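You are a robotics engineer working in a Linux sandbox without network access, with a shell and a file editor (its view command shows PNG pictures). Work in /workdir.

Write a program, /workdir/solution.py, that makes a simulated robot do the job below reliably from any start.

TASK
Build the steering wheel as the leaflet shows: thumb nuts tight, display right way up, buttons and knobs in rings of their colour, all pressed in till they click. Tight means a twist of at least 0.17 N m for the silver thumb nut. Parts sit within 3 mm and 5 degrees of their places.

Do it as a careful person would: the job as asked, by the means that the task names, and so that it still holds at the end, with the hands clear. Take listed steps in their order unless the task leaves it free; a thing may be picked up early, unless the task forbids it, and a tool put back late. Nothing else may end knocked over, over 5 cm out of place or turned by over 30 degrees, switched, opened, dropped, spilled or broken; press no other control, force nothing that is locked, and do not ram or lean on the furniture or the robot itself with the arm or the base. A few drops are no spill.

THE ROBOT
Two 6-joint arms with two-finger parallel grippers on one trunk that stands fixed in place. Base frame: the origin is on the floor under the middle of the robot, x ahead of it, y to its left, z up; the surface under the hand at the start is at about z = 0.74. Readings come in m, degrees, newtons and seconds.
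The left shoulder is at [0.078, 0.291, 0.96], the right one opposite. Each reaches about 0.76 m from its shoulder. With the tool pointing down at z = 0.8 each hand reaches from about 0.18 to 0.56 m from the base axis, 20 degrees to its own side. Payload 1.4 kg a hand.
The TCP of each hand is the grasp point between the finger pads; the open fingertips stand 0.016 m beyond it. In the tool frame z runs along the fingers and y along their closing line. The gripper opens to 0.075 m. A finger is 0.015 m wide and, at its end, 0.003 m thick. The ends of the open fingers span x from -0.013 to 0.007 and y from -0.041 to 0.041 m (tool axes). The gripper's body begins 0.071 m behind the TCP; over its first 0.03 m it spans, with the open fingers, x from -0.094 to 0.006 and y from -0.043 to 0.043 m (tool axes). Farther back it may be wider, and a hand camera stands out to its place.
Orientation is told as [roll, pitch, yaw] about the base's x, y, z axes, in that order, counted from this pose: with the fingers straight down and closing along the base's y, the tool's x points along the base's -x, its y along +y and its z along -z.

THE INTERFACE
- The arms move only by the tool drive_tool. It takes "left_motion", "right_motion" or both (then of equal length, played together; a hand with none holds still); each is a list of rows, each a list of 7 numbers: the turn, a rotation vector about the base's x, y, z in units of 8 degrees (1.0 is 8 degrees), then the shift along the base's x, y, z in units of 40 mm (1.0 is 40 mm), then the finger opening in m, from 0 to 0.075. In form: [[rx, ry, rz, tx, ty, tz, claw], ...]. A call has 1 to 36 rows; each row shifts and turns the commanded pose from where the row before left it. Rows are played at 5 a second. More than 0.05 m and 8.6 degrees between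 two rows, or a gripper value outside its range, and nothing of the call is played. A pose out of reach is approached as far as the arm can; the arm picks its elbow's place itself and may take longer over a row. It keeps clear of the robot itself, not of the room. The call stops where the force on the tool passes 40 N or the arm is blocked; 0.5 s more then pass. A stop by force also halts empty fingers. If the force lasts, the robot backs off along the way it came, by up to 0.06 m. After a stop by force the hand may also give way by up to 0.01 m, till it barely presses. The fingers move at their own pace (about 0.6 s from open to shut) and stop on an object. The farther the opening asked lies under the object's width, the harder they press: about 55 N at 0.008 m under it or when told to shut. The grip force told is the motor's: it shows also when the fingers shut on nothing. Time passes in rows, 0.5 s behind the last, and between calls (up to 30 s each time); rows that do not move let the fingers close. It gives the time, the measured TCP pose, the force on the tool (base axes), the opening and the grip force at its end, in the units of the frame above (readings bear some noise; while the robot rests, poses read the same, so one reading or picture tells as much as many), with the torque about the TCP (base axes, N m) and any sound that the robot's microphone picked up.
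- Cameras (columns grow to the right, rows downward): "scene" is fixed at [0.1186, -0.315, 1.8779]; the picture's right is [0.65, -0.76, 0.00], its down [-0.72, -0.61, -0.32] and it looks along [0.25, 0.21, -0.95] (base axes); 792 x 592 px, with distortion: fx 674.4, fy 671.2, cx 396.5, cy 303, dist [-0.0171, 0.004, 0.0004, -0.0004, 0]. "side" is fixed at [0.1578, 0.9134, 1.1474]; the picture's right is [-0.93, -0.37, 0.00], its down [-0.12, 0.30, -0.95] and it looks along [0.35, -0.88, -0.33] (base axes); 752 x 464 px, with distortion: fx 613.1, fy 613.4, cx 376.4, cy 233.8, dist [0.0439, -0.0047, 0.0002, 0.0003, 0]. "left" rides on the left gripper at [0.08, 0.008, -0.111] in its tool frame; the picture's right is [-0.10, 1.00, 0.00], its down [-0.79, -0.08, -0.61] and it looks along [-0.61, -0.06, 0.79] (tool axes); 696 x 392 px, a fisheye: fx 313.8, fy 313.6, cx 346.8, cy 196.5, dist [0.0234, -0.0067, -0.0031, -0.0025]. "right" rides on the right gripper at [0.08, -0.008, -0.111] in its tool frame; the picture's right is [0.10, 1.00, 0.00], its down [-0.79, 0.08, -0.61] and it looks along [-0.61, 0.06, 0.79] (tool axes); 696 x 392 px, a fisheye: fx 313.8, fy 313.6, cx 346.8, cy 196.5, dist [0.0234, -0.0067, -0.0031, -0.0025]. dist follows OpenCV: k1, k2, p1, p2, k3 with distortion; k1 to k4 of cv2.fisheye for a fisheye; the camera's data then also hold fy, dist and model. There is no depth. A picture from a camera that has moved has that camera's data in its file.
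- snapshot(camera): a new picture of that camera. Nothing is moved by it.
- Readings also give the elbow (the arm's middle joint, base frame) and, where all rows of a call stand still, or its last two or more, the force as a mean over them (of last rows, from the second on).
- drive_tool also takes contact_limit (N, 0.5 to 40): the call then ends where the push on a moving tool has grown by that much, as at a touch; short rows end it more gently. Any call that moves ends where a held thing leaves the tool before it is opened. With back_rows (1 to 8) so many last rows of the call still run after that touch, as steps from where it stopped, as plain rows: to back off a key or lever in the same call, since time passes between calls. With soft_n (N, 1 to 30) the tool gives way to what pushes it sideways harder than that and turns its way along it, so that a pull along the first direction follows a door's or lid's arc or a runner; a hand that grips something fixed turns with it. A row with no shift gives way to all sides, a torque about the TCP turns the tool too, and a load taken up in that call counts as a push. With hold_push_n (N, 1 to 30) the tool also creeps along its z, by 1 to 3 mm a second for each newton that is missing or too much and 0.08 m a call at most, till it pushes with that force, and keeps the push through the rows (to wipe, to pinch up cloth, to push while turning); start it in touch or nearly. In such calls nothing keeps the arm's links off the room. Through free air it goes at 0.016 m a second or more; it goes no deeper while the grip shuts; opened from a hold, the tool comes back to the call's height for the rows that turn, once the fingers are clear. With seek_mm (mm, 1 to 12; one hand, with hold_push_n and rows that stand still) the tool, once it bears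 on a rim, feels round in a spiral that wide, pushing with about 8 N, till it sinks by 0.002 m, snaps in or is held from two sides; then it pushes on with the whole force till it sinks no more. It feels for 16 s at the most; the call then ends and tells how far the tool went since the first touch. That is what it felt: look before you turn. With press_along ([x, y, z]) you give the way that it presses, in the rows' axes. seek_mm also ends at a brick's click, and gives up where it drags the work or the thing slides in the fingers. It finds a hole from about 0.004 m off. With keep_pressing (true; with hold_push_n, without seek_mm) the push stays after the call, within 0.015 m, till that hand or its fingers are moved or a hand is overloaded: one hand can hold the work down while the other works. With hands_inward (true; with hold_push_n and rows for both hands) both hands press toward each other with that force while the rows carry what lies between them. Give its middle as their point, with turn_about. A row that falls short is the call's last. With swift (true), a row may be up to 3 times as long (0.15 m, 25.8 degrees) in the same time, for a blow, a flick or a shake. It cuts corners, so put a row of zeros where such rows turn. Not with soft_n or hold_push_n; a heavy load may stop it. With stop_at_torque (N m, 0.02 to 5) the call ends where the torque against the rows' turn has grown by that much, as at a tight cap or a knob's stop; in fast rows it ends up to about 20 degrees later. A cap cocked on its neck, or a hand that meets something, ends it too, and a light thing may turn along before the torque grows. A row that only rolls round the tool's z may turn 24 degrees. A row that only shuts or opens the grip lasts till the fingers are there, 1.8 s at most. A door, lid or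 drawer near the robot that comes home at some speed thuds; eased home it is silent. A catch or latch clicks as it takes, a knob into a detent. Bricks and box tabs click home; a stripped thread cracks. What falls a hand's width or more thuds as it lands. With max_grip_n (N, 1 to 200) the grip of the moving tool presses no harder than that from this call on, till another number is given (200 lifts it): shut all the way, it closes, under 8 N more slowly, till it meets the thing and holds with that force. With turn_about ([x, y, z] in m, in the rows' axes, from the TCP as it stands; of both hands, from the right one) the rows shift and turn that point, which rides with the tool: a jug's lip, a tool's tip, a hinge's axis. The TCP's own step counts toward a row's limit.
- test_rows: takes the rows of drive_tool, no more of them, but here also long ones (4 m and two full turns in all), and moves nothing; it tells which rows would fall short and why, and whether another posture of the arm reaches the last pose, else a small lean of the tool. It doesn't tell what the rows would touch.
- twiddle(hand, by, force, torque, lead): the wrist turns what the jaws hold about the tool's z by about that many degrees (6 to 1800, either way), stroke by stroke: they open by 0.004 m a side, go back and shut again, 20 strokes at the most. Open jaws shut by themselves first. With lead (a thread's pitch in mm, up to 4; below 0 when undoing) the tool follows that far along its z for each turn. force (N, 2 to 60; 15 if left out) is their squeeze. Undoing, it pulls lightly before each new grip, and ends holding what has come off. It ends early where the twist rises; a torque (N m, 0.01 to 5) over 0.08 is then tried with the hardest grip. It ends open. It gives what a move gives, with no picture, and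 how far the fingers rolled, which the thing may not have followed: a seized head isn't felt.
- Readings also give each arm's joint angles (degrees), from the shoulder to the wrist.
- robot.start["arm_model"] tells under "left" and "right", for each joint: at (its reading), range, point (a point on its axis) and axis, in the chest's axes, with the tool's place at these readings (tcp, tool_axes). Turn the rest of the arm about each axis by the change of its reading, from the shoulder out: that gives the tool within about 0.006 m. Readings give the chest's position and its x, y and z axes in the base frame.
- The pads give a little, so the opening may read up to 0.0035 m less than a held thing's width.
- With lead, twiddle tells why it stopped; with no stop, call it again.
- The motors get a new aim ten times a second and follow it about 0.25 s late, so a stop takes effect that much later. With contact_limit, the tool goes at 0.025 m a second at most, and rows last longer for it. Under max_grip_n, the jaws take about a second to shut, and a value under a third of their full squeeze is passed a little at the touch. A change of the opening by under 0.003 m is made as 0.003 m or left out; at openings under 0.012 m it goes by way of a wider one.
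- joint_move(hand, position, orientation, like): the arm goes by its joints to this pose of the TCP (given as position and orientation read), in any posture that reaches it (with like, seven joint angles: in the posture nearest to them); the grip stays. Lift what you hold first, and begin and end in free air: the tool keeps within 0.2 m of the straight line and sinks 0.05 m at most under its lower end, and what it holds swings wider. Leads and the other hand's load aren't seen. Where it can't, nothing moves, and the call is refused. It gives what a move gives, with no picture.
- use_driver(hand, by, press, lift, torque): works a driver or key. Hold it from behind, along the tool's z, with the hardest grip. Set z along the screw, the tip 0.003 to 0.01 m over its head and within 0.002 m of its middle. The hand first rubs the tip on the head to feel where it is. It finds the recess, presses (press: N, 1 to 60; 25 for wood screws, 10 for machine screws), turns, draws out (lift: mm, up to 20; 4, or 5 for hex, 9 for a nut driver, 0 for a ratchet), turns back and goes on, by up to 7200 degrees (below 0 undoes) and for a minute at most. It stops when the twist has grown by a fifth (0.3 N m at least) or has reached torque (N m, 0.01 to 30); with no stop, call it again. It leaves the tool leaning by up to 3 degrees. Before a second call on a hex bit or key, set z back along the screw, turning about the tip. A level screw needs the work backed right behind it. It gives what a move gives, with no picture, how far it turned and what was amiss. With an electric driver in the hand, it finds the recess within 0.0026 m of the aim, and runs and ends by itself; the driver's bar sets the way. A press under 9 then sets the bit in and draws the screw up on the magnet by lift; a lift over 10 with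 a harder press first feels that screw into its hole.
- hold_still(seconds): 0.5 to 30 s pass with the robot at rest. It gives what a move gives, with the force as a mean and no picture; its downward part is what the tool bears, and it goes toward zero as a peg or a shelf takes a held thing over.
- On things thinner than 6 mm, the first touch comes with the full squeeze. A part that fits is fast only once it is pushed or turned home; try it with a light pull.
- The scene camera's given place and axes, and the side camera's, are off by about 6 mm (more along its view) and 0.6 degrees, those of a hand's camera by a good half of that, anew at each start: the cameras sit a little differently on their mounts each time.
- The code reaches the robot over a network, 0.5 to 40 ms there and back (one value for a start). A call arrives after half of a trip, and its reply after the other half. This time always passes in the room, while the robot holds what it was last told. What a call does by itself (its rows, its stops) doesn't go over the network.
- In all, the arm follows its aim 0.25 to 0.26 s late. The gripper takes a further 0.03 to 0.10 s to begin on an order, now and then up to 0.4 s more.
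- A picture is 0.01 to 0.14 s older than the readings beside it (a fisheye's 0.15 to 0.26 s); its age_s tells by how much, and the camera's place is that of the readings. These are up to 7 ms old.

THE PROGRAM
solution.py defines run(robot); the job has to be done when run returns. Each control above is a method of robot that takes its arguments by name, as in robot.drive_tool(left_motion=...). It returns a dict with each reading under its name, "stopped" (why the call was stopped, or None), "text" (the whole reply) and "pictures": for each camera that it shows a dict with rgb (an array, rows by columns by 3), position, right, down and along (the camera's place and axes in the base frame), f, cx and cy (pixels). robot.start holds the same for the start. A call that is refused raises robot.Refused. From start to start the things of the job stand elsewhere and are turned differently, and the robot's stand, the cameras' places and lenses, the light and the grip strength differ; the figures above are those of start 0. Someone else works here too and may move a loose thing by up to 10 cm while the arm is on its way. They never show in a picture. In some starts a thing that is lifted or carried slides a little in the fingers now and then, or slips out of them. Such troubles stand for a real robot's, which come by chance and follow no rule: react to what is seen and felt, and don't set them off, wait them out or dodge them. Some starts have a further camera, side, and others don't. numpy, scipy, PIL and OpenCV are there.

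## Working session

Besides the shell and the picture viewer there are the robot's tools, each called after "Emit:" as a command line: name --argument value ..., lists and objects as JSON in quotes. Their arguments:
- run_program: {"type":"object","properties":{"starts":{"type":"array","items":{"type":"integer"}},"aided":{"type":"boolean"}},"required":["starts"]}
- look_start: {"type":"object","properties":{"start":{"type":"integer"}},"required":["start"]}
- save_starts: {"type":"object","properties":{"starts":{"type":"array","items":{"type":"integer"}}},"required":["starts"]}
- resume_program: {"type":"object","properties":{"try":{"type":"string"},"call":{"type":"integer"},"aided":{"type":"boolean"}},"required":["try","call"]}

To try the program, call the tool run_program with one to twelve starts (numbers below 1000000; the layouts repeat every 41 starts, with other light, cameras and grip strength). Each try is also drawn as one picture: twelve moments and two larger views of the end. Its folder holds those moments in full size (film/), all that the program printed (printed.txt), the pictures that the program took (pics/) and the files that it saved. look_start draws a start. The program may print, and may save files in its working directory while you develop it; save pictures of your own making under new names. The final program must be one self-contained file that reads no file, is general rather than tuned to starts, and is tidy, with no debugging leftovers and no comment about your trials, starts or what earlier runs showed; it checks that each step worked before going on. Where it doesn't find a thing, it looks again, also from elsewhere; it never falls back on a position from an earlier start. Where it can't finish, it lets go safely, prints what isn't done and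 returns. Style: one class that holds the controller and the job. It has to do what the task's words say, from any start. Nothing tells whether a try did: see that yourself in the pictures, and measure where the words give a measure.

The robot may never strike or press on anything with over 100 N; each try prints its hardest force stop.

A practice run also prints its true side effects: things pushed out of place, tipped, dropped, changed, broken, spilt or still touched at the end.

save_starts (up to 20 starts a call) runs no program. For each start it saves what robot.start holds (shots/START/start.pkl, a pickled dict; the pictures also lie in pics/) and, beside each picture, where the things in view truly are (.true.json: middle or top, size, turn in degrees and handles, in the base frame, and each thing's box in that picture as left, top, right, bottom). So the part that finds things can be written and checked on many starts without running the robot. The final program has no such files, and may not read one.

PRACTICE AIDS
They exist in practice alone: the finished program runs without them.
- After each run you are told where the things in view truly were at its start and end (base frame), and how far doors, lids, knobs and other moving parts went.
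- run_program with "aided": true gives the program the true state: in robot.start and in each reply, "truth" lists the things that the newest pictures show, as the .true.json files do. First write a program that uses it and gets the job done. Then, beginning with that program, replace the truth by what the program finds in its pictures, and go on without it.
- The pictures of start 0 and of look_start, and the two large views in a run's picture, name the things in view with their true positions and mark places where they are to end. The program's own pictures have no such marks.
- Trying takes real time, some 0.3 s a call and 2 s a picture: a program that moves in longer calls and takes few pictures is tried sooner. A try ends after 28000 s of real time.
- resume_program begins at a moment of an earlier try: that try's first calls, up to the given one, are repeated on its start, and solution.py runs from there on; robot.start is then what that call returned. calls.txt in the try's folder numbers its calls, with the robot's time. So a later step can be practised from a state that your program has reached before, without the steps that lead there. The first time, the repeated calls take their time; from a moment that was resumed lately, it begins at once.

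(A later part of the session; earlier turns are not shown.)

```bash
cd /workdir && ls && wc -l src/*.py dev/*.py && cat build.py && cat src/p1_geom.py src/p2_prims.py
```

```text
build.py
dev
pics
runs
shots
solution.py
src
start0
v
    70 src/p1_geom.py
    62 src/p2_prims.py
   169 src/p3_vision.py
   115 src/p4_arm.py
   179 src/p5_parts.py
   233 src/p7_core.py
    45 src/p8_job.py
    37 dev/aid.py
    42 dev/aid2.py
    28 dev/cal1.py
    41 dev/cal2.py
    26 dev/cam.py
    59 dev/core.py
    51 dev/e1.py
    20 dev/e2.py
    62 dev/e3.py
    13 dev/e4.py
    27 dev/e5.py
    25 dev/e6.py
    11 dev/e7.py
    27 dev/ex.py
    16 dev/g1.py
    20 dev/g2.py
    59 dev/hook.py
    20 dev/j1.py
    32 dev/kin.py
    16 dev/kin0.py
    26 dev/lb.py
    27 dev/lf.py
    25 dev/lg.py
    21 dev/lj.py
    14 dev/lj2.py
    37 dev/lj3.py
    34 dev/ls.py
    29 dev/lw.py
    34 dev/lw2.py
     8 dev/m2.py
    15 dev/mont.py
    12 dev/r1.py
     8 dev/s2.py
    12 dev/sheet.py
    10 dev/t1.py
    19 dev/t2.py
    27 dev/t3.py
    16 dev/t4.py
    16 dev/tab.py
    10 dev/z1.py
  1905 total
import sys,glob,base64,zlib
"""build.py [dev script ... @state.pkl]: joins the sources; with a script, adds the practice hooks and that script"""
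s=''.join(open(f).read() for f in sorted(glob.glob('/workdir/src/p*.py')))
for f in sys.argv[1:]:
    if f==sys.argv[1]: s+='\n\n'+open('/workdir/dev/hook.py').read()
    if f.startswith('@'): s+='\n\nSTATE = '+repr(base64.b64encode(zlib.compress(open(f[1:],'rb').read())))+'\n'
    elif '=' in f: s+='\n'+f+'\n'
    elif f!='-': s+='\n\n'+open(f).read()
open('/workdir/solution.py','w').write(s)
"""Builds the steering wheel of the leaflet with two soft arms and their hand cameras."""
import itertools
import math

import cv2
import numpy as np
from scipy.spatial import ConvexHull
from scipy.spatial.transform import Rotation

MM = 0.001
UP = np.array([0.0, 0.0, 1.0])
HANDS = ("left", "right")


# ---------------------------------------------------------------- poses

def turn(vector):
    """The rotation matrix of a rotation vector in radians."""
    return cv2.Rodrigues(np.asarray(vector, float).reshape(3, 1))[0]


def turn_of(matrix):
    return Rotation.from_matrix(matrix[:3, :3]).as_rotvec()


def pose(position=(0, 0, 0), matrix=None):
    result = np.eye(4)
    result[:3, 3] = position
    if matrix is not None:
        result[:3, :3] = matrix
    return result


def shift(x=0.0, y=0.0, z=0.0):
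    return pose((x, y, z))


def spin(axis, degrees):
    """A pose that only turns, about the axis "x", "y" or "z"."""
    return pose(matrix=turn(np.eye(3)["xyz".index(axis)] * math.radians(degrees)))


def inverse(T):
    return pose(-T[:3, :3].T @ T[:3, 3], T[:3, :3].T)


def carry(T, points):
    return np.asarray(points, float) @ T[:3, :3].T + T[:3, 3]


def nudge(T, step):
    """The pose T shifted by step[:3] and turned about its own origin by step[3:]."""
    return pose(T[:3, 3] + step[:3], turn(step[3:]) @ T[:3, :3])


def step_between(A, B):
    """The step that nudges A to B."""
    return np.r_[B[:3, 3] - A[:3, 3], turn_of(B[:3, :3] @ A[:3, :3].T)]


def heading(vector):
    return math.degrees(math.atan2(vector[1], vector[0]))


def wrap(degrees, period=360.0):
    return (degrees + period / 2) % period - period / 2


def unit(v):
    return v / (np.linalg.norm(v, axis=-1, keepdims=True) + 1e-12)


# ---------------------------------------------------------------- shapes (given in mm)

def circle(x, y, radius, count=20):
    angles = np.arange(count) * 2 * math.pi / count
    return np.stack([x + radius * np.cos(angles), y + radius * np.sin(angles)], 1)


def rounded(corners, radius, count=16):
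    """The outline around circles at these corners, anticlockwise."""
    points = np.concatenate([circle(x, y, radius, count) for x, y in corners])
    return points[ConvexHull(points).vertices]


def rectangle(x0, x1, y0, y1):
    return np.array([(x0, y0), (x1, y0), (x1, y1), (x0, y1)], float)


def mirrored(right_half):
    half = np.array(right_half, float)
    return np.concatenate([half, half[::-1] * (-1, 1)])


def at_height(outline, z):
    return np.column_stack([outline, np.full(len(outline), z)])


def mark(outline, z, contrast, spacing=0.012):
    """A level edge that shows all round. Contrast weighs the logarithms of red, green and blue:
    the sum is about 1 or more higher inside the outline than outside."""
    return {"kind": "mark", "points": at_height(outline, z) * MM, "contrast": contrast, "spacing": spacing}


def wall(outline, z0, z1, contrast, spacing=0.02):
    """The silhouette of a flat piece of any outline."""
    return {**mark(outline, z1, contrast, spacing), "kind": "wall", "depth": (z1 - z0) * MM}


def solid(points, contrast=None, spacing=0.012):
    """A convex body: it hides what is behind it, and with a contrast its silhouette is an edge."""
    points = np.asarray(points, float) * MM
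    planes = np.unique(ConvexHull(points).equations.round(9), axis=0)
    return {"kind": "solid", "points": points, "planes": planes, "contrast": contrast, "spacing": spacing}


def prism(outline, z0, z1, contrast=None, spacing=0.012):
    return solid(np.concatenate([at_height(outline, z0), at_height(outline, z1)]), contrast, spacing)


def moved_planes(T, planes):
    normals = planes[:, :3] @ T[:3, :3].T
    return np.column_stack([normals, planes[:, 3] - normals @ T[:3, 3]])


def moved_shape(T, shape):
    return [{**feature, "points": carry(T, feature["points"]),
             **({"planes": moved_planes(T, feature["planes"])} if "planes" in feature else {})} for feature in shape]


def screens_of(shape, T):
    return [moved_planes(T, feature["planes"]) for feature in shape if feature["kind"] == "solid"]
```

```bash
cd /workdir && cat src/p3_vision.py src/p4_arm.py
```

```text
# ---------------------------------------------------------------- pictures

def to_pixels(picture, points):
    """Pixels of points that are given in the camera's frame."""
    x, y, z = np.moveaxis(np.asarray(points, float), -1, 0)
    k = picture.get("dist", np.zeros(5))
    if picture.get("model") == "fisheye":
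        radius = np.hypot(x, y) + 1e-12
        angle = np.minimum(np.arctan2(radius, z), 1.45)
        a2 = angle * angle
        scale = angle * (1 + a2 * (k[0] + a2 * (k[1] + a2 * (k[2] + a2 * k[3])))) / radius
        u, v = x * scale, y * scale
    else:
        a, b = x / np.maximum(z, 1e-3), y / np.maximum(z, 1e-3)
        r2 = np.minimum(a * a + b * b, 2.0)
        scale = 1 + r2 * (k[0] + r2 * (k[1] + r2 * k[4]))
        u = a * scale + 2 * k[2] * a * b + k[3] * (r2 + 2 * a * a)
        v = b * scale + k[2] * (r2 + 2 * b * b) + 2 * k[3] * a * b
    return np.stack([picture["f"] * u + picture["cx"], picture.get("fy", picture["f"]) * v + picture["cy"]], -1)


def told_camera(picture):
    return pose(picture["position"], np.array([picture["right"], picture["down"], picture["along"]], float).T)


def in_picture(picture, pixels, border=3):
    rows, columns = picture["rgb"].shape[:2]
    u, v = pixels[..., 0], pixels[..., 1]
    inside = (u > border) & (v > border) & (u < columns - 1 - border) & (v < rows - 1 - border)
    if picture.get("model") == "fisheye":
        inside &= np.hypot(u - picture["cx"], v - picture["cy"]) < 0.485 * columns - border
    return inside


def sample(image, pixels):
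    flat = pixels.reshape(pixels.shape[0], -1, 2).astype(np.float32)
    values = cv2.remap(image, flat[..., 0], flat[..., 1], cv2.INTER_LINEAR, borderMode=cv2.BORDER_REPLICATE)
    return values.reshape(pixels.shape[:-1] + image.shape[2:])


def along_loop(loop, spacing):
    """Evenly spaced points on a closed polygon, and their directions."""
    edges = np.roll(loop, -1, axis=0) - loop
    lengths = np.linalg.norm(edges, axis=1)
    ends = np.cumsum(lengths)
    count = max(int(ends[-1] / spacing), 8)
    run = (np.arange(count) + 0.5) * ends[-1] / count
    which = np.searchsorted(ends, run)
    directions = edges[which] / lengths[which, None]
    return loop[which] + directions * (run - ends[which] + lengths[which])[:, None], directions


def hidden(eye, points, planes, margin):
    """Which points lie behind the convex solid with these planes, grown by margin."""
    room = margin - planes[:, :3] @ eye - planes[:, 3]
    slope = (points - eye) @ planes[:, :3].T
    with np.errstate(divide="ignore", invalid="ignore"):
        crossing = room / slope
    enter = np.where(slope < 0, crossing, 0.0).max(1)
    leave = np.where(slope >= 0, crossing, np.inf).min(1)
    distance = np.linalg.norm(points - eye, axis=1)
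    return (enter < leave) & (enter < 1 - 2.5 * max(margin, 0) / distance)


def visible_edges(shape, eye):
    """Points on the edges of a shape that an eye (in its frame) sees: place, direction and contrast."""
    found = []
    for feature in shape:
        kind, corners = feature["kind"], feature["points"]
        if feature["contrast"] is None:
            continue
        spacing = np.linalg.norm(corners.mean(0) - eye) * feature["spacing"]
        if kind == "solid":
            look = unit(corners.mean(0) - eye)
            across = unit(np.cross(look, np.eye(3)[np.argmin(abs(look))]))
            rays = corners - eye
            flat = np.stack([rays @ across, rays @ np.cross(across, look)], 1) / np.maximum(rays @ look, 1e-3)[:, None]
            points, directions = along_loop(corners[ConvexHull(flat).vertices], spacing)
        else:
            points, directions = along_loop(corners, spacing)
            if np.cross(corners, np.roll(corners, -1, axis=0)).sum(0) @ (eye - corners.mean(0)) < 0:
                continue
            if kind == "wall":
                facing = np.einsum("ij,ij->i", np.cross(directions, UP), eye - points) > 0
                points = points - np.outer(facing * feature["depth"], UP)
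        keep = np.ones(len(points), bool)
        for other in shape:
            if other["kind"] == "solid" and other is not feature:
                keep &= ~hidden(eye, points, other["planes"], -0.4 * MM)
        found.append((points[keep], directions[keep], np.broadcast_to(feature["contrast"], (keep.sum(), 2, 3))))
    if not found:
        return np.zeros((0, 3)), np.zeros((0, 3)), np.zeros((0, 2, 3))
    return tuple(np.concatenate(column) for column in zip(*found))


def edge_table(view, shape, T, screens, reach):
    """Searches across each visible edge of a shape at pose T for steps of the expected contrast.

    Gives how each edge point moves across its edge with the pose (pixels), and the offsets and
    weights of the steps that were found.
    """
    picture, to_camera = view["picture"], inverse(view["camera"])
    eye = view["camera"][:3, 3]
    points, directions, contrast = visible_edges(shape, carry(inverse(T), eye))
    points, directions = carry(T, points), directions @ T[:3, :3].T
    pixels = to_pixels(picture, carry(to_camera, points))
    keep = in_picture(picture, pixels, 4)
    for planes in itertools.chain(view["screens"], screens):
        keep &= ~hidden(eye, points, planes, 1.2 * MM)
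    points, directions, contrast, pixels = points[keep], directions[keep], contrast[keep], pixels[keep]
    if len(points) < 6:
        return None
    rate = np.stack([to_pixels(picture, carry(to_camera, points + 1e-5 * axis)) - pixels for axis in np.eye(3)], 2) / 1e-5
    tangent = unit(np.einsum("ijk,ik->ij", rate, directions))
    outward = np.stack([-tangent[:, 1], tangent[:, 0]], 1)
    push = np.einsum("ij,ijk->ik", outward, rate)
    jacobian = np.hstack([push, np.cross(points - T[:3, 3], push)])
    run = np.arange(-reach - 2, reach + 3)
    spots = pixels[:, None] + run[None, :, None] * outward[:, None]
    colours = sum(sample(view["image"], spots + side * tangent[:, None]) for side in (-1.2, 0, 1.2)) / 3
    steepness = np.linalg.norm(colours[:, 2:] - colours[:, :-2], axis=2)
    before, here, after = steepness[:, :-2], steepness[:, 1:-1], steepness[:, 2:]
    peak = (here > before) & (here >= after) & in_picture(picture, spots[:, 2:-2], 2)
    offsets = run[2:-2] + np.clip(0.5 * (before - after) / np.minimum(before - 2 * here + after, -1e-9), -0.5, 0.5)
    logs = np.log(colours + 0.04)
    strength = np.einsum("ijk,ilk->ijl", logs[:, :-4] - logs[:, 4:], contrast).max(2)
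    weights = peak * np.clip(1.4 * strength - 0.4, 0, 1)
    return {"jacobian": jacobian, "offsets": offsets, "weights": weights, "points": points,
            "pixels": pixels, "outward": outward, "keep": keep}


def settle_edges(table, prior, lag, widths):
    """The pose step that lays the edges on their likeliest steps, in ever narrower windows."""
    jacobian, step = table["jacobian"], np.zeros(6)
    for width in widths:
        misses = table["offsets"] - (jacobian @ step)[:, None]
        belief = table["weights"] * np.exp(-0.5 * (misses / width) ** 2)
        total = belief.sum(1)
        trust = total / (total + 0.15)
        aims = (belief * table["offsets"]).sum(1) / (total + 1e-9)
        weight = trust / max(width, 1.0) ** 2
        information = jacobian.T @ (jacobian * weight[:, None])
        step = np.linalg.solve(information + prior, jacobian.T @ (weight * aims) + prior @ lag)
    return step, information, trust


def fit_shape(view, shape, T, spread, screens=(), reach=8, start=None):
    """Fits a shape to a picture; T is where it is expected, and spread the covariance of that.

    Gives the pose, what the picture tells of it, and the share of the edge points that were found.
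    """
    prior = np.linalg.inv(spread)
    fitted = T if start is None else start
    for span in (reach, max(reach // 2, 3), 3):
        table = edge_table(view, shape, fitted, screens, span)
        if table is None:
            return {"pose": T, "information": np.zeros((6, 6)), "share": 0.0, "count": 0}
        widths = np.geomspace(max(span / 2.5, 0.8), 0.8, 6)
        step, information, trust = settle_edges(table, prior, step_between(fitted, T), widths)
        fitted = nudge(fitted, step)
    return {"pose": fitted, "information": information, "share": float(trust.mean() / 0.85), "count": len(trust)}


def make_view(picture, camera, screens=()):
    """A picture with its camera's pose and the solids that stand in its way."""
    image = np.asarray(picture["rgb"], np.float32) / 255
    return {"picture": picture, "camera": camera, "screens": list(screens), "image": cv2.GaussianBlur(image, (0, 0), 0.6)}


# ---------------------------------------------------------------- the arms

TOOL_DOWN = np.diag([-1.0, 1.0, -1.0, 1.0])
UPPER_ARM, FOREARM, FOREARM_BEND = 0.264, math.hypot(0.245, 0.06), math.atan2(0.06, 0.245)
LINKS = (((0, 0, 0), 2), ((0.02, 0, 0), 1), ((0, 0, UPPER_ARM), 1), ((0.245, 0, 0.06), 1), ((0.074, 0, 0), 2), ((0, 0, 0), 0))
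WRIST_TO_TOOL = pose((0.1663, 0, -0.044), [[0, 0, 1], [0, 1, 0], [-1, 0, 0]])
LOWEST_ANGLES = np.radians([-100, -80, -70, -84, -80, -114])
HIGHEST_ANGLES = np.radians([100, 110, 62, 84, 80, 114])
PAD = np.array([0.0, 0.0, 9 * MM])


def side_of(hand):
    return 1.0 if hand == "left" else -1.0


def other(hand):
    return HANDS[hand == "left"]


def shoulder_of(hand):
    return np.array([0.06, 0.3 * side_of(hand), 0.96])


def tool_pose(position, yaw, pitch):
    """A tool that points down; with a positive pitch its fingers lean away from its camera."""
    return pose(position) @ spin("z", yaw) @ spin("y", -pitch) @ TOOL_DOWN


def arm_pose(hand, angles):
    """The tool's pose at these joint angles, and a point and the direction of each joint's axis."""
    T, axes = pose(shoulder_of(hand)), []
    for (offset, axis), angle in zip(LINKS, angles):
        T = T @ pose(offset, turn(np.eye(3)[axis] * angle))
        axes.append((T[:3, 3], T[:3, axis]))
    return T @ WRIST_TO_TOOL, axes


def arm_angles(hand, poses):
    """The joint angles for one tool pose or many; beyond its reach the arm is stretched."""
    wrist = poses @ inverse(WRIST_TO_TOOL)
    x, y, z = np.moveaxis(wrist[..., :3, 3] - shoulder_of(hand), -1, 0)
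    swing = np.arctan2(y, x)
    cos, sin = np.cos(swing)[..., None], np.sin(swing)[..., None]
    out = cos * wrist[..., 0, :3] + sin * wrist[..., 1, :3]
    across = cos * wrist[..., 1, :3] - sin * wrist[..., 0, :3]
    up = wrist[..., 2, :3]
    lean, dip = np.arcsin(np.clip(across[..., 0], -1, 1)), np.arctan2(-up[..., 0], out[..., 0])
    roll = np.arctan2(-across[..., 2], across[..., 1])
    far, high = np.hypot(x, y) - 0.02 - 0.074 * np.cos(dip), z + 0.074 * np.sin(dip)
    bend = np.arccos(np.clip((far ** 2 + high ** 2 - UPPER_ARM ** 2 - FOREARM ** 2) / (2 * UPPER_ARM * FOREARM), -1, 1))
    lift = np.arctan2(far, high) - np.arctan2(FOREARM * np.sin(bend), UPPER_ARM + FOREARM * np.cos(bend))
    elbow = bend + FOREARM_BEND - math.pi / 2
    return np.stack([swing, lift, elbow, dip - lift - elbow, lean, roll], -1)


def joint_room(angles):
    """Degrees to the nearest limit of a joint."""
    return np.degrees(np.minimum(angles - LOWEST_ANGLES, HIGHEST_ANGLES - angles).min(-1))


def told_tool(reply, hand):
    matrix = Rotation.from_euler("xyz", reply[hand + "_orientation"], degrees=True).as_matrix()
    return pose(reply[hand + "_position"], matrix) @ TOOL_DOWN


def finger_edges(opening):
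    """The outlines of the fingers as their own camera sees them."""
    outline = np.array([(7, 22.1, -48), (7, 18, -38), (7, 11.2, -22), (7, 6.7, -10), (7, 4.65, 3), (7, 2.8, 13), (7, 1.2, 14.7),
                        (4.5, 0, 15.5), (-5.8, 0, 13), (-17.4, 0.1, 0), (-36.1, 1.4, -20)]) * MM + (0, opening / 2, 0)
    return [{"kind": "mark", "points": points, "contrast": (-0.7, -0.7, 0), "spacing": 0.008}
            for points in (outline, outline[::-1] * (1, -1, 1))]


def gripper_solids(opening):
    finger = np.array([(7, 0, 16), (-4, 0, 16), (7, 2.5, 16), (-4, 2.5, 16), (7, 0, -62), (7, 28, -62), (-75, 0, -62), (-75, 26, -62)])
    finger = finger + (0, opening / 2 / MM, 0)
    return [solid(finger), solid(finger * (1, -1, 1)), prism(rectangle(-94, 12, -70, 70), -90, -56)]


def gripper_points(opening):
    """Points on the fingers, and points on the gripper's body, its camera and the wrist."""
    half = opening / 2 / MM
    sections = ((16, -4, 3), (8, -10, 4), (0, -17, 5), (-10, -26, 7), (-22, -38, 11), (-38, -58, 18), (-55, -90, 28))
    fingers = [(x, side * (half + y), z) for z, back, thick in sections for side in (1, -1)
               for x, y in ((7, 0), (7, thick), ((7 + back) / 2, thick), (back, 0), (back, thick / 2))]
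    body = [(x, y, -62) for x in (-94, -40, 12) for y in (-45, -15, 15, 45)]
    body += [(x, y, z) for x in (-94, 12) for y in (-45, 0, 45) for z in (-100, -190)]
    body += [(x, y, z) for x in (70, 103) for y in (-22, 0, 22) for z in (-104, -137)] + [(40, 0, -125)]
    return np.array(fingers) * MM, np.array(body) * MM


def box_around(points, yaw=0.0):
    """The planes of an upright eight-sided box around these points."""
    angles = np.radians(yaw + 45 * np.arange(8))
    normals = np.concatenate([np.stack([np.cos(angles), np.sin(angles), np.zeros(8)], 1), [UP, -UP]])
    return {"planes": np.column_stack([normals, -(points @ normals.T).max(0)]), "middle": points.mean(0),
            "size": np.linalg.norm(points - points.mean(0), axis=1).max()}


def clearance(poses, points, boxes, enough=0.05):
    """For each of many poses, how far these points that ride on it stay off the boxes."""
    gaps = np.full(len(poses), enough)
    extent = np.linalg.norm(points, axis=1).max()
    for box in boxes:
        near = np.linalg.norm(poses[:, :3, 3] - box["middle"], axis=1) < box["size"] + extent + enough
        planes = (box["planes"] @ poses[near]).astype(np.float32)
        heights = planes[..., :3] @ points.T.astype(np.float32) + planes[..., 3:]
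        gaps[near] = np.minimum(gaps[near], heights.max(1).min(1))
    return gaps


def lowest(poses, points):
    return (poses[:, 2, :3] @ points.T).min(1) + poses[:, 2, 3]
```

```bash
cd /workdir && cat src/p5_parts.py
```

```text
# ---------------------------------------------------------------- the things of the job
# The jig's frame has its origin on the table under the hub, x to the right and y away from the robot.
# A part's frame has its origin on the face that comes to rest, with z up.

TABLE = 0.74
STUDS = ((27, 10), (-27, 10), (0, -26))
STUD_TIP = 82
DARK = np.array([-0.7, -0.7, -0.7])
SILVER = ((0.8, 0.8, 1.2), (-7, 0, 7))
RINGS = {"red": (-98, 62), "yellow": (-65, 72), "white": (-62, 36), "green": (98, 62), "orange": (65, 72),
         "blue": (62, 36), "purple": (-54, -36), "gold": (54, -36)}
KNOBS = ("purple", "gold")
BUTTONS = tuple(colour for colour in RINGS if colour not in KNOBS)
RING_CONTRAST = {"red": (2, 0, 0), "yellow": (0.9, 0.9, 0), "white": (0.5, 0.5, 0.5), "green": (0, 2, 0),
                 "orange": (1.4, 0, 0), "blue": (0, 0, 2), "purple": (1, 0, 1.5), "gold": (0.9, 0.9, 0)}
CAP_CONTRAST = {"red": (2, -2, 0), "yellow": (0.7, 0.7, -1.4), "white": SILVER, "green": (-2, 2, 0),
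                "orange": (1.3, 0, -1.3), "blue": (-1, 0, 1), "purple": (0, -1.5, 1.5), "gold": (0.7, 0.7, -1.4)}


def holes(centres, radius, z, contrast=(-1, -1, -1)):
    return [mark(circle(x, y, radius), z, contrast, 0.005) for x, y in centres]


def box_outline(half_x, half_y, radius):
    return rounded(rectangle(radius - half_x, half_x - radius, radius - half_y, half_y - radius), radius)


def turned_body(profile, contrast):
    """A convex body of revolution from pairs of radius and height."""
    return solid(np.concatenate([at_height(circle(0, 0, radius), z) for radius, z in profile]), contrast, 0.005)


def jig_shape():
    shape = [wall(rectangle(-139.8, 139.8, -85.1, 39.5), 0, 7, (-2.2, 0, 1.2)),
             mark(rectangle(-30.3, 30.3, -82.9, -69.4), 7, (1.6, 0.4, -0.6)),
             mark(circle(0, 0, 37, 48), 40, SILVER), prism(circle(0, 0, 36.5), 34, 39.8), prism(circle(0, 0, 27), 7, 34)]
    shape += [prism(circle(x, -52.4, 6), 7, 58, ((1.5, 1, 0), (-5, 0, 6))) for x in (-105.4, 105.4)]
    return shape + [prism(circle(x, y, 3, 8), 40, STUD_TIP) for x, y in STUDS]


def bar_shape():
    outline = mirrored([(8.8, -37.7), (14.3, -35.3), (34.1, -18.6), (39.2, -15.1), (46.6, -12.8), (76, -10), (78.3, -32.8),
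                        (80.9, -34.9), (95.3, -30.4), (97.8, -22.8), (97.9, 24.8), (95.4, 32.7), (81.7, 37), (78.4, 36.3),
                        (76.5, 16.5), (37.4, 22)])
    pieces = (rectangle(-98, -77, -34, 36), rectangle(77, 98, -34, 36), rectangle(-77, 77, -11, 19),
              np.array([(-38, -11), (-10, -37), (10, -37), (38, -11)]))
    return ([wall(outline, 0, 4, (-0.9, 0, 0.9), 0.012)] + holes(STUDS, 3.45, 4, (1.2, 0, -1.2))
            + [prism(piece, 0.5, 3.9) for piece in pieces])


def wheel_shape():
    outline = mirrored([(39.4, -61.8), (74.8, -62), (88.6, -63.2), (100.5, -65.7), (110.5, -67.4), (119.8, -63.4), (128, -56.7),
                        (130.3, -44.9), (130.9, -9.3), (130.2, 28.2), (128.1, 52.1), (121.5, 66.7), (112.2, 80.4),
                        (97.2, 85.7), (78.8, 89.1), (39.4, 89.7)])
    shape = [wall(outline, 0, 4, DARK), prism(outline * 0.98, 0.5, 3.9)]
    for colour, (x, y) in RINGS.items():
        outer, inner = (14.5, 10.9) if colour in KNOBS else (11.25, 7.4)
        contrast = np.array(RING_CONTRAST[colour])
        shape += [mark(circle(x, y, outer, 32), 4, contrast), mark(circle(x, y, inner, 32), 4, -contrast)]
    return shape


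def triangle_shape(height, contrast, shiny):
    outline = rounded(STUDS, 9.25, 24)
    edges = [mark(outline, height, contrast, 0.008)] if shiny else []
    return edges + [prism(outline, 0, height, None if shiny else contrast, 0.008)] + holes(STUDS, 3.35, height)


def nut_shape():
    return [mark(circle(0, 0, 11, 24), 12.5, SILVER, 0.005), prism(circle(0, 0, 11), 0, 12.5)] + holes([(0, 0)], 3.1, 12.5)


def button_shape(colour):
    return [turned_body([(9, 0), (9, 9.3), (6, 13.1)], CAP_CONTRAST[colour]),
            turned_body([(4.7, -12.1), (5.55, -11), (5.55, 0)], (-1, -1, 0))]


def knob_shape(colour):
    return [turned_body([(11.1, 0), (11.1, 11.3), (8.6, 14)], CAP_CONTRAST[colour]), prism(circle(0, 0, 4, 8), -8, 0)]


def display_shape():
    return [prism(box_outline(41, 21.5, 3), 0, 15.5, (-0.7, -0.7, 0), 0.008),
            mark(rectangle(-35.3, 35.3, -16.3, 10.9), 15.5, (0, 1, 0))] + [prism(circle(x, 0, 3, 8), -8, 0) for x in (-25, 25)]


def grip_shape():
    layers = [at_height(box_outline(44 - inset, 13.5 - inset, 6 - inset / 2), z) for z, inset in ((0, 3), (3, 0), (13, 0), (16.5, 1.5), (18, 5))]
    return [solid(np.concatenate(layers), (-1.5, 0, 0.7), 0.008)] + [prism(circle(x, 0, 3, 8), -8, 0) for x in (-20, 20)]


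def pinches(outline, yaws, most_slant):
    """Where two fingers can pinch a convex outline: middle, yaw, width, and the friction angle that it takes."""
    points, tangents = along_loop(at_height(outline, 0), 0.5)
    found = []
    for yaw in yaws:
        frame = spin("z", yaw)[:2, :2]
        flat, normals = points[:, :2] @ frame, np.cross(tangents, UP)[:, :2] @ frame
        middle = (flat[:, 0].min() + flat[:, 0].max()) / 2
        for along in middle + np.arange(-42, 43, 2.0):
            covered = np.flatnonzero(abs(flat[:, 0] - along) < 5)
            if not flat[:, 0].min() + 7 < along < flat[:, 0].max() - 7:
                continue
            nearness = 0.03 * abs(flat[covered, 0] - along)
            first, second = covered[np.argmax(flat[covered, 1] - nearness)], covered[np.argmin(flat[covered, 1] + nearness)]
            line = unit(flat[first] - flat[second])
            slant = math.degrees(math.acos(np.clip(min(line @ normals[first], -line @ normals[second]), -1, 1)))
            width = flat[first, 1] - flat[second, 1]
            if slant <= most_slant and width < 65:
                found.append((frame @ (along, (flat[first, 1] + flat[second, 1]) / 2), yaw, width, slant))
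    return found


def holds(places, low, pitches=range(-16, 57, 4)):
    """Tool poses for these pinches at all pitches, with the fingers' lowest point at the height low."""
    tips = np.array([(7, 0, 15), (4.5, 0, 16), (-4, 0, 16)]) * MM - PAD
    pitched = [tool_pose((0, 0, 0), 0, pitch) for pitch in pitches]
    pitched = np.array([shift(z=low * MM - (tips @ T[2, :3]).min()) @ T @ pose(-PAD) for T in pitched])
    poses = np.concatenate([shift(x * MM, y * MM) @ spin("z", yaw) @ pitched for (x, y), yaw, _, _ in places])
    widths, slants = np.repeat([place[2:] for place in places], len(pitched), axis=0).T
    offsets = np.repeat([np.linalg.norm(place[0]) for place in places], len(pitched))
    fault = slants / 50 + offsets / 400 + np.tile((np.array(pitches) - 8.0) ** 2, len(places)) / 4000
    return {"poses": poses, "widths": widths * MM, "fault": fault}


def outline_holds(outline, low, yaws):
    """For each yaw, the pinches that take the least friction, near the middle and towards both ends."""
    best = {}
    for place in pinches(outline, yaws, 36):
        key = place[1], round(place[0][0] / 24)
        cost = place[3] + 0.1 * abs(place[0][0] - 24 * key[1])
        if key not in best or cost < best[key][0]:
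            best[key] = cost, place
    return holds([place for _, place in best.values()], low)


def make_parts():
    """The parts in the leaflet's order: shape, seat on the jig, the turns that leave it the same, and ways to hold it."""
    def part(name, kind, shape, seat, turns, ways):
        return {"name": name, "kind": kind, "shape": shape, "seat": shift(*np.array(seat[:3]) * MM) @ spin("z", sum(seat[3:])),
                "turns": turns, "holds": ways}

    def round_holds(width, low):
        return holds([((0, 0), yaw, width, 0) for yaw in any_turn], low)

    any_turn = tuple(range(0, 360, 15))
    lobes = [((x, y), yaw, 20, 0) for x in (-87.5, 87.5) for y in (-23, 27) for yaw in (90, -90)]
    rims = [((x, -8), yaw, 32, 0) for x in (-115, 115) for yaw in (90, -90)]
    triangle = rounded(STUDS, 9.25, 24)
    triangle_yaws = [side + offset for side in (0, 53.1, 126.9, 180, 233.1, 306.9) for offset in (-24, -12, 0, 12, 24)]
    parts = [part("paddle bar", "bar", bar_shape(), (0, 0, 40), (0,), holds(lobes, -5)),
             part("spacer", "spacer", triangle_shape(14, SILVER, True), (0, 0, 44), (0,), outline_holds(triangle, 3, triangle_yaws)),
             part("wheel plate", "wheel", wheel_shape(), (0, 0, 58), (0,), holds(rims, -5)),
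             part("clamp plate", "clamp", triangle_shape(8, (1.2, -1.2, 0), False), (0, 0, 62), (0,),
                  outline_holds(triangle, 1.5, triangle_yaws))]
    for number, (x, y) in enumerate(STUDS):
        parts.append(part(f"thumb nut {number + 1}", "nut", nut_shape(), (x, y, 70), any_turn, round_holds(22, 2.5)))
    for colour in BUTTONS:
        parts.append(part(colour + " button", colour, button_shape(colour), (*RINGS[colour], 62), any_turn, round_holds(18, 2)))
    for colour in KNOBS:
        parts.append(part(colour + " knob", colour, knob_shape(colour), (*RINGS[colour], 62), any_turn, round_holds(22, 2.5)))
    long_yaws = [side + offset for side in (0, 180) for offset in (-42, -34, -26, -18, 0, 18, 26, 34, 42)]
    parts.append(part("display", "display", display_shape(), (0, 62, 62), (0,), outline_holds(box_outline(41, 21.5, 3), 2.5, long_yaws)))
    for side in HANDS:
        parts.append(part(side + " grip", "grip", grip_shape(), (-116 * side_of(side), -10, 62, 90), (0, 180),
                          outline_holds(box_outline(44, 13.5, 6), 2.5, long_yaws)))
    return parts


def corners_of(shape):
    return np.concatenate([feature["points"] for feature in shape])


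def boxes_of(shape, T):
    """Boxes around the solids of a shape."""
    yaw = heading(T[:3, 0])
    return [box_around(carry(T, feature["points"]), yaw) for feature in shape if feature["kind"] == "solid"]
```

```bash
cd /workdir && cat src/p7_core.py src/p8_job.py
```

```text
# ---------------------------------------------------------------- the controller and the job

PLAY, PLAY_MEMORY, BACKLASH = math.radians(0.35), math.radians(60), math.radians(0.12)
ROBOT_BOXES = [box_around(at_height(rectangle(-0.2, 0.13, -0.45, 0.45), 0.84) + np.outer((0, 1, 0, 1), UP) * 0.07)]


def spread_of(*deviations):
    """A pose's covariance from three deviations in mm and three in degrees."""
    return np.diag(np.r_[np.array(deviations[:3]) * MM, np.radians(deviations[3:])] ** 2)


FIT_NOISE = spread_of(0.25, 0.25, 0.25, 0.12, 0.12, 0.12)


def lever(point, origin):
    """Turns a step about origin into the same step about point."""
    matrix = np.eye(6)
    matrix[:3, 3:] = np.cross(np.eye(3), point - origin).T
    return matrix


def upright(T):
    U, _, V = np.linalg.svd(T[:3, :3])
    return pose(T[:3, 3], U @ V)


def eased(length):
    """The shares of a way of this length after each row; no row goes farther than 1, and the first and last go less."""
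    count = 1
    while True:
        speeds = np.minimum(np.minimum(np.arange(1, count + 1) / 2.0, np.arange(count, 0, -1) / 4.0), 1.0)
        if speeds.sum() >= length:
            return np.cumsum(speeds) / speeds.sum()
        count += 1


class Trouble(Exception):
    """A step did not come off."""


class WheelBuilder:
    """Keeps one Kalman filter over the arms' errors, the cameras' mounts and the things' poses, and does the job."""

    def __init__(self, robot):
        self.robot, self.reading = robot, robot.start
        self.parts, self.jig_shape = make_parts(), jig_shape()
        self.opening = {hand: min(max(self.reading[hand + "_grip_width"], 0.0), 0.075) for hand in HANDS}
        self.held = {hand: None for hand in HANDS}
        self.value, self.carrier, self.slot, self.spread = {}, {}, {}, np.zeros((0, 0))
        self.told_mount, self.angles, self.aim = {}, {}, {}
        self.shapes = {}
        for hand in HANDS:
            told = told_tool(self.reading, hand)
            self.angles[hand], self.aim[hand] = arm_angles(hand, told), told
            self.told_mount[hand] = inverse(told) @ upright(told_camera(self.reading["pictures"][hand]))
            self.believe(hand + " offset", np.zeros(6), np.eye(6) * math.radians(2.0) ** 2)
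            self.believe(hand + " play", np.zeros(6), np.eye(6) * PLAY ** 2)
            self.believe(hand + " camera", self.told_mount[hand], spread_of(3.5, 2.5, 4, 0.3, 0.3, 0.3), hand)
            self.believe(hand + " fingers", np.eye(4), spread_of(0.1, 0.1, 0.1, 0.05, 0.05, 0.05), hand)

    # ------------------------------------------------------------ what is believed

    def believe(self, name, value, spread, carrier=None):
        """Starts afresh on six unknowns: joint errors, or a pose in the room or in the carrier's tool frame."""
        if name not in self.slot:
            self.slot[name] = slice(len(self.spread), len(self.spread) + 6)
            self.spread = np.pad(self.spread, (0, 6))
        slot = self.slot[name]
        self.spread[slot, :] = self.spread[:, slot] = 0.0
        self.spread[slot, slot] = spread
        self.value[name], self.carrier[name] = value, carrier

    def loosen(self, name, spread):
        self.spread[self.slot[name], self.slot[name]] += spread

    def joint_error(self, hand):
        return self.value[hand + " offset"] + self.value[hand + " play"]

    def tool(self, hand):
        return arm_pose(hand, self.angles[hand] + self.joint_error(hand))[0]

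    def where(self, name):
        carrier = self.carrier[name]
        return self.value[name] if carrier is None else self.tool(carrier) @ self.value[name]

    def sensitivity(self, name, point):
        """How all the unknowns move a point that rides on this pose."""
        rows, carrier = np.zeros((6, len(self.spread))), self.carrier[name]
        frame = np.eye(3)
        if carrier is not None:
            tool, axes = arm_pose(carrier, self.angles[carrier] + self.joint_error(carrier))
            joints = np.array([np.r_[np.cross(axis, point - origin), axis] for origin, axis in axes]).T
            rows[:, self.slot[carrier + " offset"]] = rows[:, self.slot[carrier + " play"]] = joints
            frame = tool[:3, :3]
        rows[:, self.slot[name]] = lever(point, self.where(name)[:3, 3]) @ np.kron(np.eye(2), frame)
        return rows

    def take_reading(self, reply):
        self.reading = reply
        for hand in HANDS:
            self.follow(hand, told_tool(reply, hand))

    def follow(self, hand, told):
        """The arm is now read at this pose; the farther it went, the less is known of the play in its joints."""
        angles = arm_angles(hand, told)
        moved = np.maximum(abs(angles - self.angles[hand]) - math.radians(0.1), 0.0)
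        kept, slot = math.exp(-np.linalg.norm(moved) / PLAY_MEMORY), self.slot[hand + " play"]
        self.value[hand + " play"] = self.value[hand + " play"] * kept
        self.spread[slot, :] *= kept
        self.spread[:, slot] *= kept
        self.loosen(hand + " play", np.diag((1 - kept ** 2) * PLAY ** 2 + np.minimum(moved, BACKLASH) ** 2))
        self.angles[hand] = angles

    def snap(self, camera):
        picture = self.robot.snapshot(camera=camera)["pictures"][camera]
        if camera in HANDS:
            self.follow(camera, upright(told_camera(picture)) @ inverse(self.told_mount[camera]))
        elif camera + " camera" not in self.value:
            self.believe(camera + " camera", upright(told_camera(picture)), spread_of(7, 7, 10, 0.6, 0.6, 0.6))
        return {**make_view(picture, self.where(camera + " camera")), "name": camera}

    def screens(self, but):
        """The solids that may hide a thing from a camera."""
        found = []
        for hand in HANDS:
            if but != hand + " fingers":
                found += screens_of(gripper_solids(self.reading[hand + "_grip_width"]), self.tool(hand))
        for name, shape in self.shapes.items():
            if name != but:
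                found += screens_of(shape, self.where(name))
        return found

    def measure(self, view, name, shape=None, start=None):
        """Fits a thing's edges to a view, within what is known of it."""
        T, camera = self.where(name), view["name"] + " camera"
        view["camera"] = self.where(camera)
        rows = self.sensitivity(name, T[:3, 3]) - self.sensitivity(camera, T[:3, 3])
        doubt = rows @ self.spread @ rows.T + spread_of(0.05, 0.05, 0.05, 0.02, 0.02, 0.02)
        distance = np.linalg.norm(T[:3, 3] - view["camera"][:3, 3])
        reach = int(np.clip(2.5 * math.sqrt(np.trace(doubt[:3, :3])) * view["picture"]["f"] / distance, 5, 26))
        fit = fit_shape(view, shape or self.shapes[name], T, doubt, self.screens(name), reach, start)
        return {**fit, "rows": rows, "doubt": doubt, "step": step_between(T, fit["pose"])}

    def accept(self, fit):
        """Lets a fit correct all that is believed."""
        rows, doubt, information = fit["rows"], fit["doubt"], fit["information"]
        tempered = np.linalg.solve(np.eye(6) + information @ FIT_NOISE, information)
        surprise = np.linalg.solve(np.eye(6) + information @ FIT_NOISE, (np.linalg.inv(doubt) + information) @ fit["step"])
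        damping, gain = np.linalg.inv(np.eye(6) + tempered @ doubt), self.spread @ rows.T
        change = gain @ damping @ surprise
        self.spread = self.spread - gain @ damping @ tempered @ gain.T
        self.spread = (self.spread + self.spread.T) / 2
        for name, slot in self.slot.items():
            value = self.value[name]
            self.value[name] = value + change[slot] if value.ndim == 1 else nudge(value, change[slot])

    def observe(self, view, name, least=0.5, shape=None):
        """Measures a thing and, if enough of its edges are found, believes the result."""
        fit = self.measure(view, name, shape)
        good = fit["share"] >= least and fit["count"] >= 20
        if good:
            self.accept(fit)
        return good

    # ------------------------------------------------------------ moving

    def told_for(self, hand, T):
        """What the arm reads when its tool truly is at T."""
        return arm_pose(hand, arm_angles(hand, T) - self.joint_error(hand))[0]

    def drive(self, hand, path, trust=0.0, openings=None, **options):
        """Plays a row for each of these read poses. Trust says how far the reading at the end tells where the arm rests."""
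        rows, last = [], self.aim[hand]
        for T, opening in zip(path, openings or [self.opening[hand]] * len(path)):
            step = step_between(last, T)
            rows.append([*np.degrees(step[3:]) / 8, *step[:3] / 0.04, opening])
            last, self.opening[hand] = T, opening
        for first in range(0, len(rows), 36):
            self.take_reading(self.robot.drive_tool(**{hand + "_motion": np.array(rows[first:first + 36]).tolist()}, **options))
            if self.reading["stopped"] or any("out of reach" in key for key in self.reading):
                trust = 1.0
                break
        self.aim[hand] = nudge(last, trust * step_between(last, told_tool(self.reading, hand)))
        return self.reading

    def line_to(self, hand, T, pace):
        """Read poses on the straight way to a true pose; pace is the share of a full row that each may take."""
        step = step_between(self.aim[hand], self.told_for(hand, T))
        length = max(np.linalg.norm(step[:3]) / 0.04, math.degrees(np.linalg.norm(step[3:])) / 8)
        return [nudge(self.aim[hand], share * step) for share in eased(length / pace)]

    def glide(self, hand, T, pace=0.12, trust=0.7, **options):
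        path = self.line_to(hand, T, pace)
        return self.drive(hand, path + path[-1:], trust, **options)

    def obstacles(self, but=()):
        boxes = list(ROBOT_BOXES)
        for name, shape in self.shapes.items():
            if name not in but and self.carrier[name] is None:
                boxes += boxes_of(shape, self.value[name])
        return boxes

    def travel(self, hand, T):
        """Goes to a true pose by way of the joints, rising as far as it takes to clear everything."""
        points = np.concatenate(gripper_points(self.opening[hand]))
        if self.held[hand]:
            points = np.concatenate([points, carry(self.value[self.held[hand]], corners_of(self.shapes[self.held[hand]])[::5])])
        boxes, ends, error = self.obstacles(), (self.tool(hand), T), self.joint_error(hand)
        best = None
        for height in np.arange(min(end[2, 3] for end in ends), 1.02, 0.02).tolist() or [0.0]:
            raised = [shift(z=max(height - end[2, 3], 0.0)) @ end for end in ends]
            corners = arm_angles(hand, np.array([ends[0], *raised, ends[1]])) - error
            corners[1:3] = np.clip(corners[1:3], LOWEST_ANGLES, HIGHEST_ANGLES)
            legs = [np.linspace(a, b, int(np.degrees(abs(b - a)).max() / 5) + 2)[1:] for a, b in zip(corners, corners[1:])]
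            crossing = np.array([arm_pose(hand, angles + error)[0] for angles in np.concatenate([corners[1:2], legs[1]])])
            gap = min(clearance(crossing, points, boxes).min(), lowest(crossing, points).min() - TABLE)
            if best is None or gap > best[0] + 1 * MM:
                best = gap, legs
            if gap > 0.022:
                break
        way = [self.aim[hand]] + [arm_pose(hand, angles)[0] for angles in np.concatenate(best[1])]
        steps = [step_between(A, B) for A, B in zip(way, way[1:])]
        ends = np.cumsum([max(np.linalg.norm(step[:3]) / 0.04, math.degrees(np.linalg.norm(step[3:])) / 8, 1e-6) for step in steps])
        places = np.interp(eased(ends[-1] / 0.95) * ends[-1], np.r_[0, ends], np.arange(len(way)))
        path = [nudge(way[index], (place - index) * steps[index])
                for place, index in zip(places, np.minimum(places.astype(int), len(steps) - 1))]
        return self.drive(hand, path + path[-1:], 0.4)

    def grasp(self, hand, opening, **options):
        self.opening[hand] = min(max(opening, 0.0), 0.075)
        return self.drive(hand, [self.aim[hand]], **options)[hand + "_grip_width"]

    # ------------------------------------------------------------ choosing how to hold a part

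    def ease(self, hand, poses, openings, boxes):
        """How easily the hand takes each of these poses: 1 with room to spare, below 0 not at all."""
        error = self.joint_error(hand)
        room = np.minimum(*(joint_room(arm_angles(hand, shift(z=rise) @ poses) - error) for rise in (0.0, 0.03)))
        result = np.minimum(room / 16, 1.0)
        sizes = np.round(np.broadcast_to(openings, len(poses)) / 0.004)
        for size in np.unique(sizes[result > 0]):
            chosen = (result > 0) & (sizes == size)
            fingers, body = gripper_points(min(size * 0.004, 0.075))
            finger_gap = clearance(shift(z=3 * MM) @ poses[chosen], fingers, boxes, 0.005)
            finger_gap = np.minimum(finger_gap, lowest(poses[chosen], fingers) - TABLE + 3 * MM)
            body_gap = np.minimum(clearance(poses[chosen], body, boxes, 0.016), lowest(poses[chosen], body) - TABLE)
            result[chosen] = np.minimum.reduce([result[chosen], finger_gap / 0.004, body_gap / 0.015])
        return result

    def seat_of(self, part):
        return self.where("jig" if part["seat"][2, 3] < 0.06 or part["kind"] in ("clamp", "nut") else "wheel plate") @ (
            part["seat"] if part["seat"][2, 3] < 0.06 or part["kind"] in ("clamp", "nut") else shift(z=-0.058) @ part["seat"])

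    def seat_ease(self, hand, part, ways):
        """For each way to hold a part: how easily it is seated, and at which of its equal turns."""
        seats = np.array([self.seat_of(part) @ spin("z", angle) for angle in part["turns"]])
        poses = (seats[None] @ ways["poses"][:, None]).reshape(-1, 4, 4)
        openings = np.repeat(ways["widths"] + 0.008, len(seats))
        ease = self.ease(hand, poses, openings, self.obstacles([part["name"]]))
        ease = (ease - 0.15 * abs(arm_angles(hand, poses)[:, 5]) * (ease > 0.3)).reshape(-1, len(seats))
        return ease.max(1), ease.argmax(1)

    def choose(self, part):
        best = None
        T, ways = self.where(part["name"]), part["holds"]
        for hand in HANDS:
            poses = T @ ways["poses"]
            taking = self.ease(hand, poses, ways["widths"] + 0.012, self.obstacles([part["name"]]))
            seating, turns = self.seat_ease(hand, part, ways)
            worst = np.minimum(taking, seating)
            score = np.where(worst > 0.1, worst - ways["fault"] + 0.3 * seating - 0.1 * abs(arm_angles(hand, poses)[:, 5]), -9)
            index = score.argmax()
            if worst[index] > 0.1 and (best is None or score[index] > best["score"]):
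                best = {"score": score[index], "hand": hand, "pose": ways["poses"][index], "width": ways["widths"][index],
                        "turn": part["turns"][turns[index]]}
        return best
```

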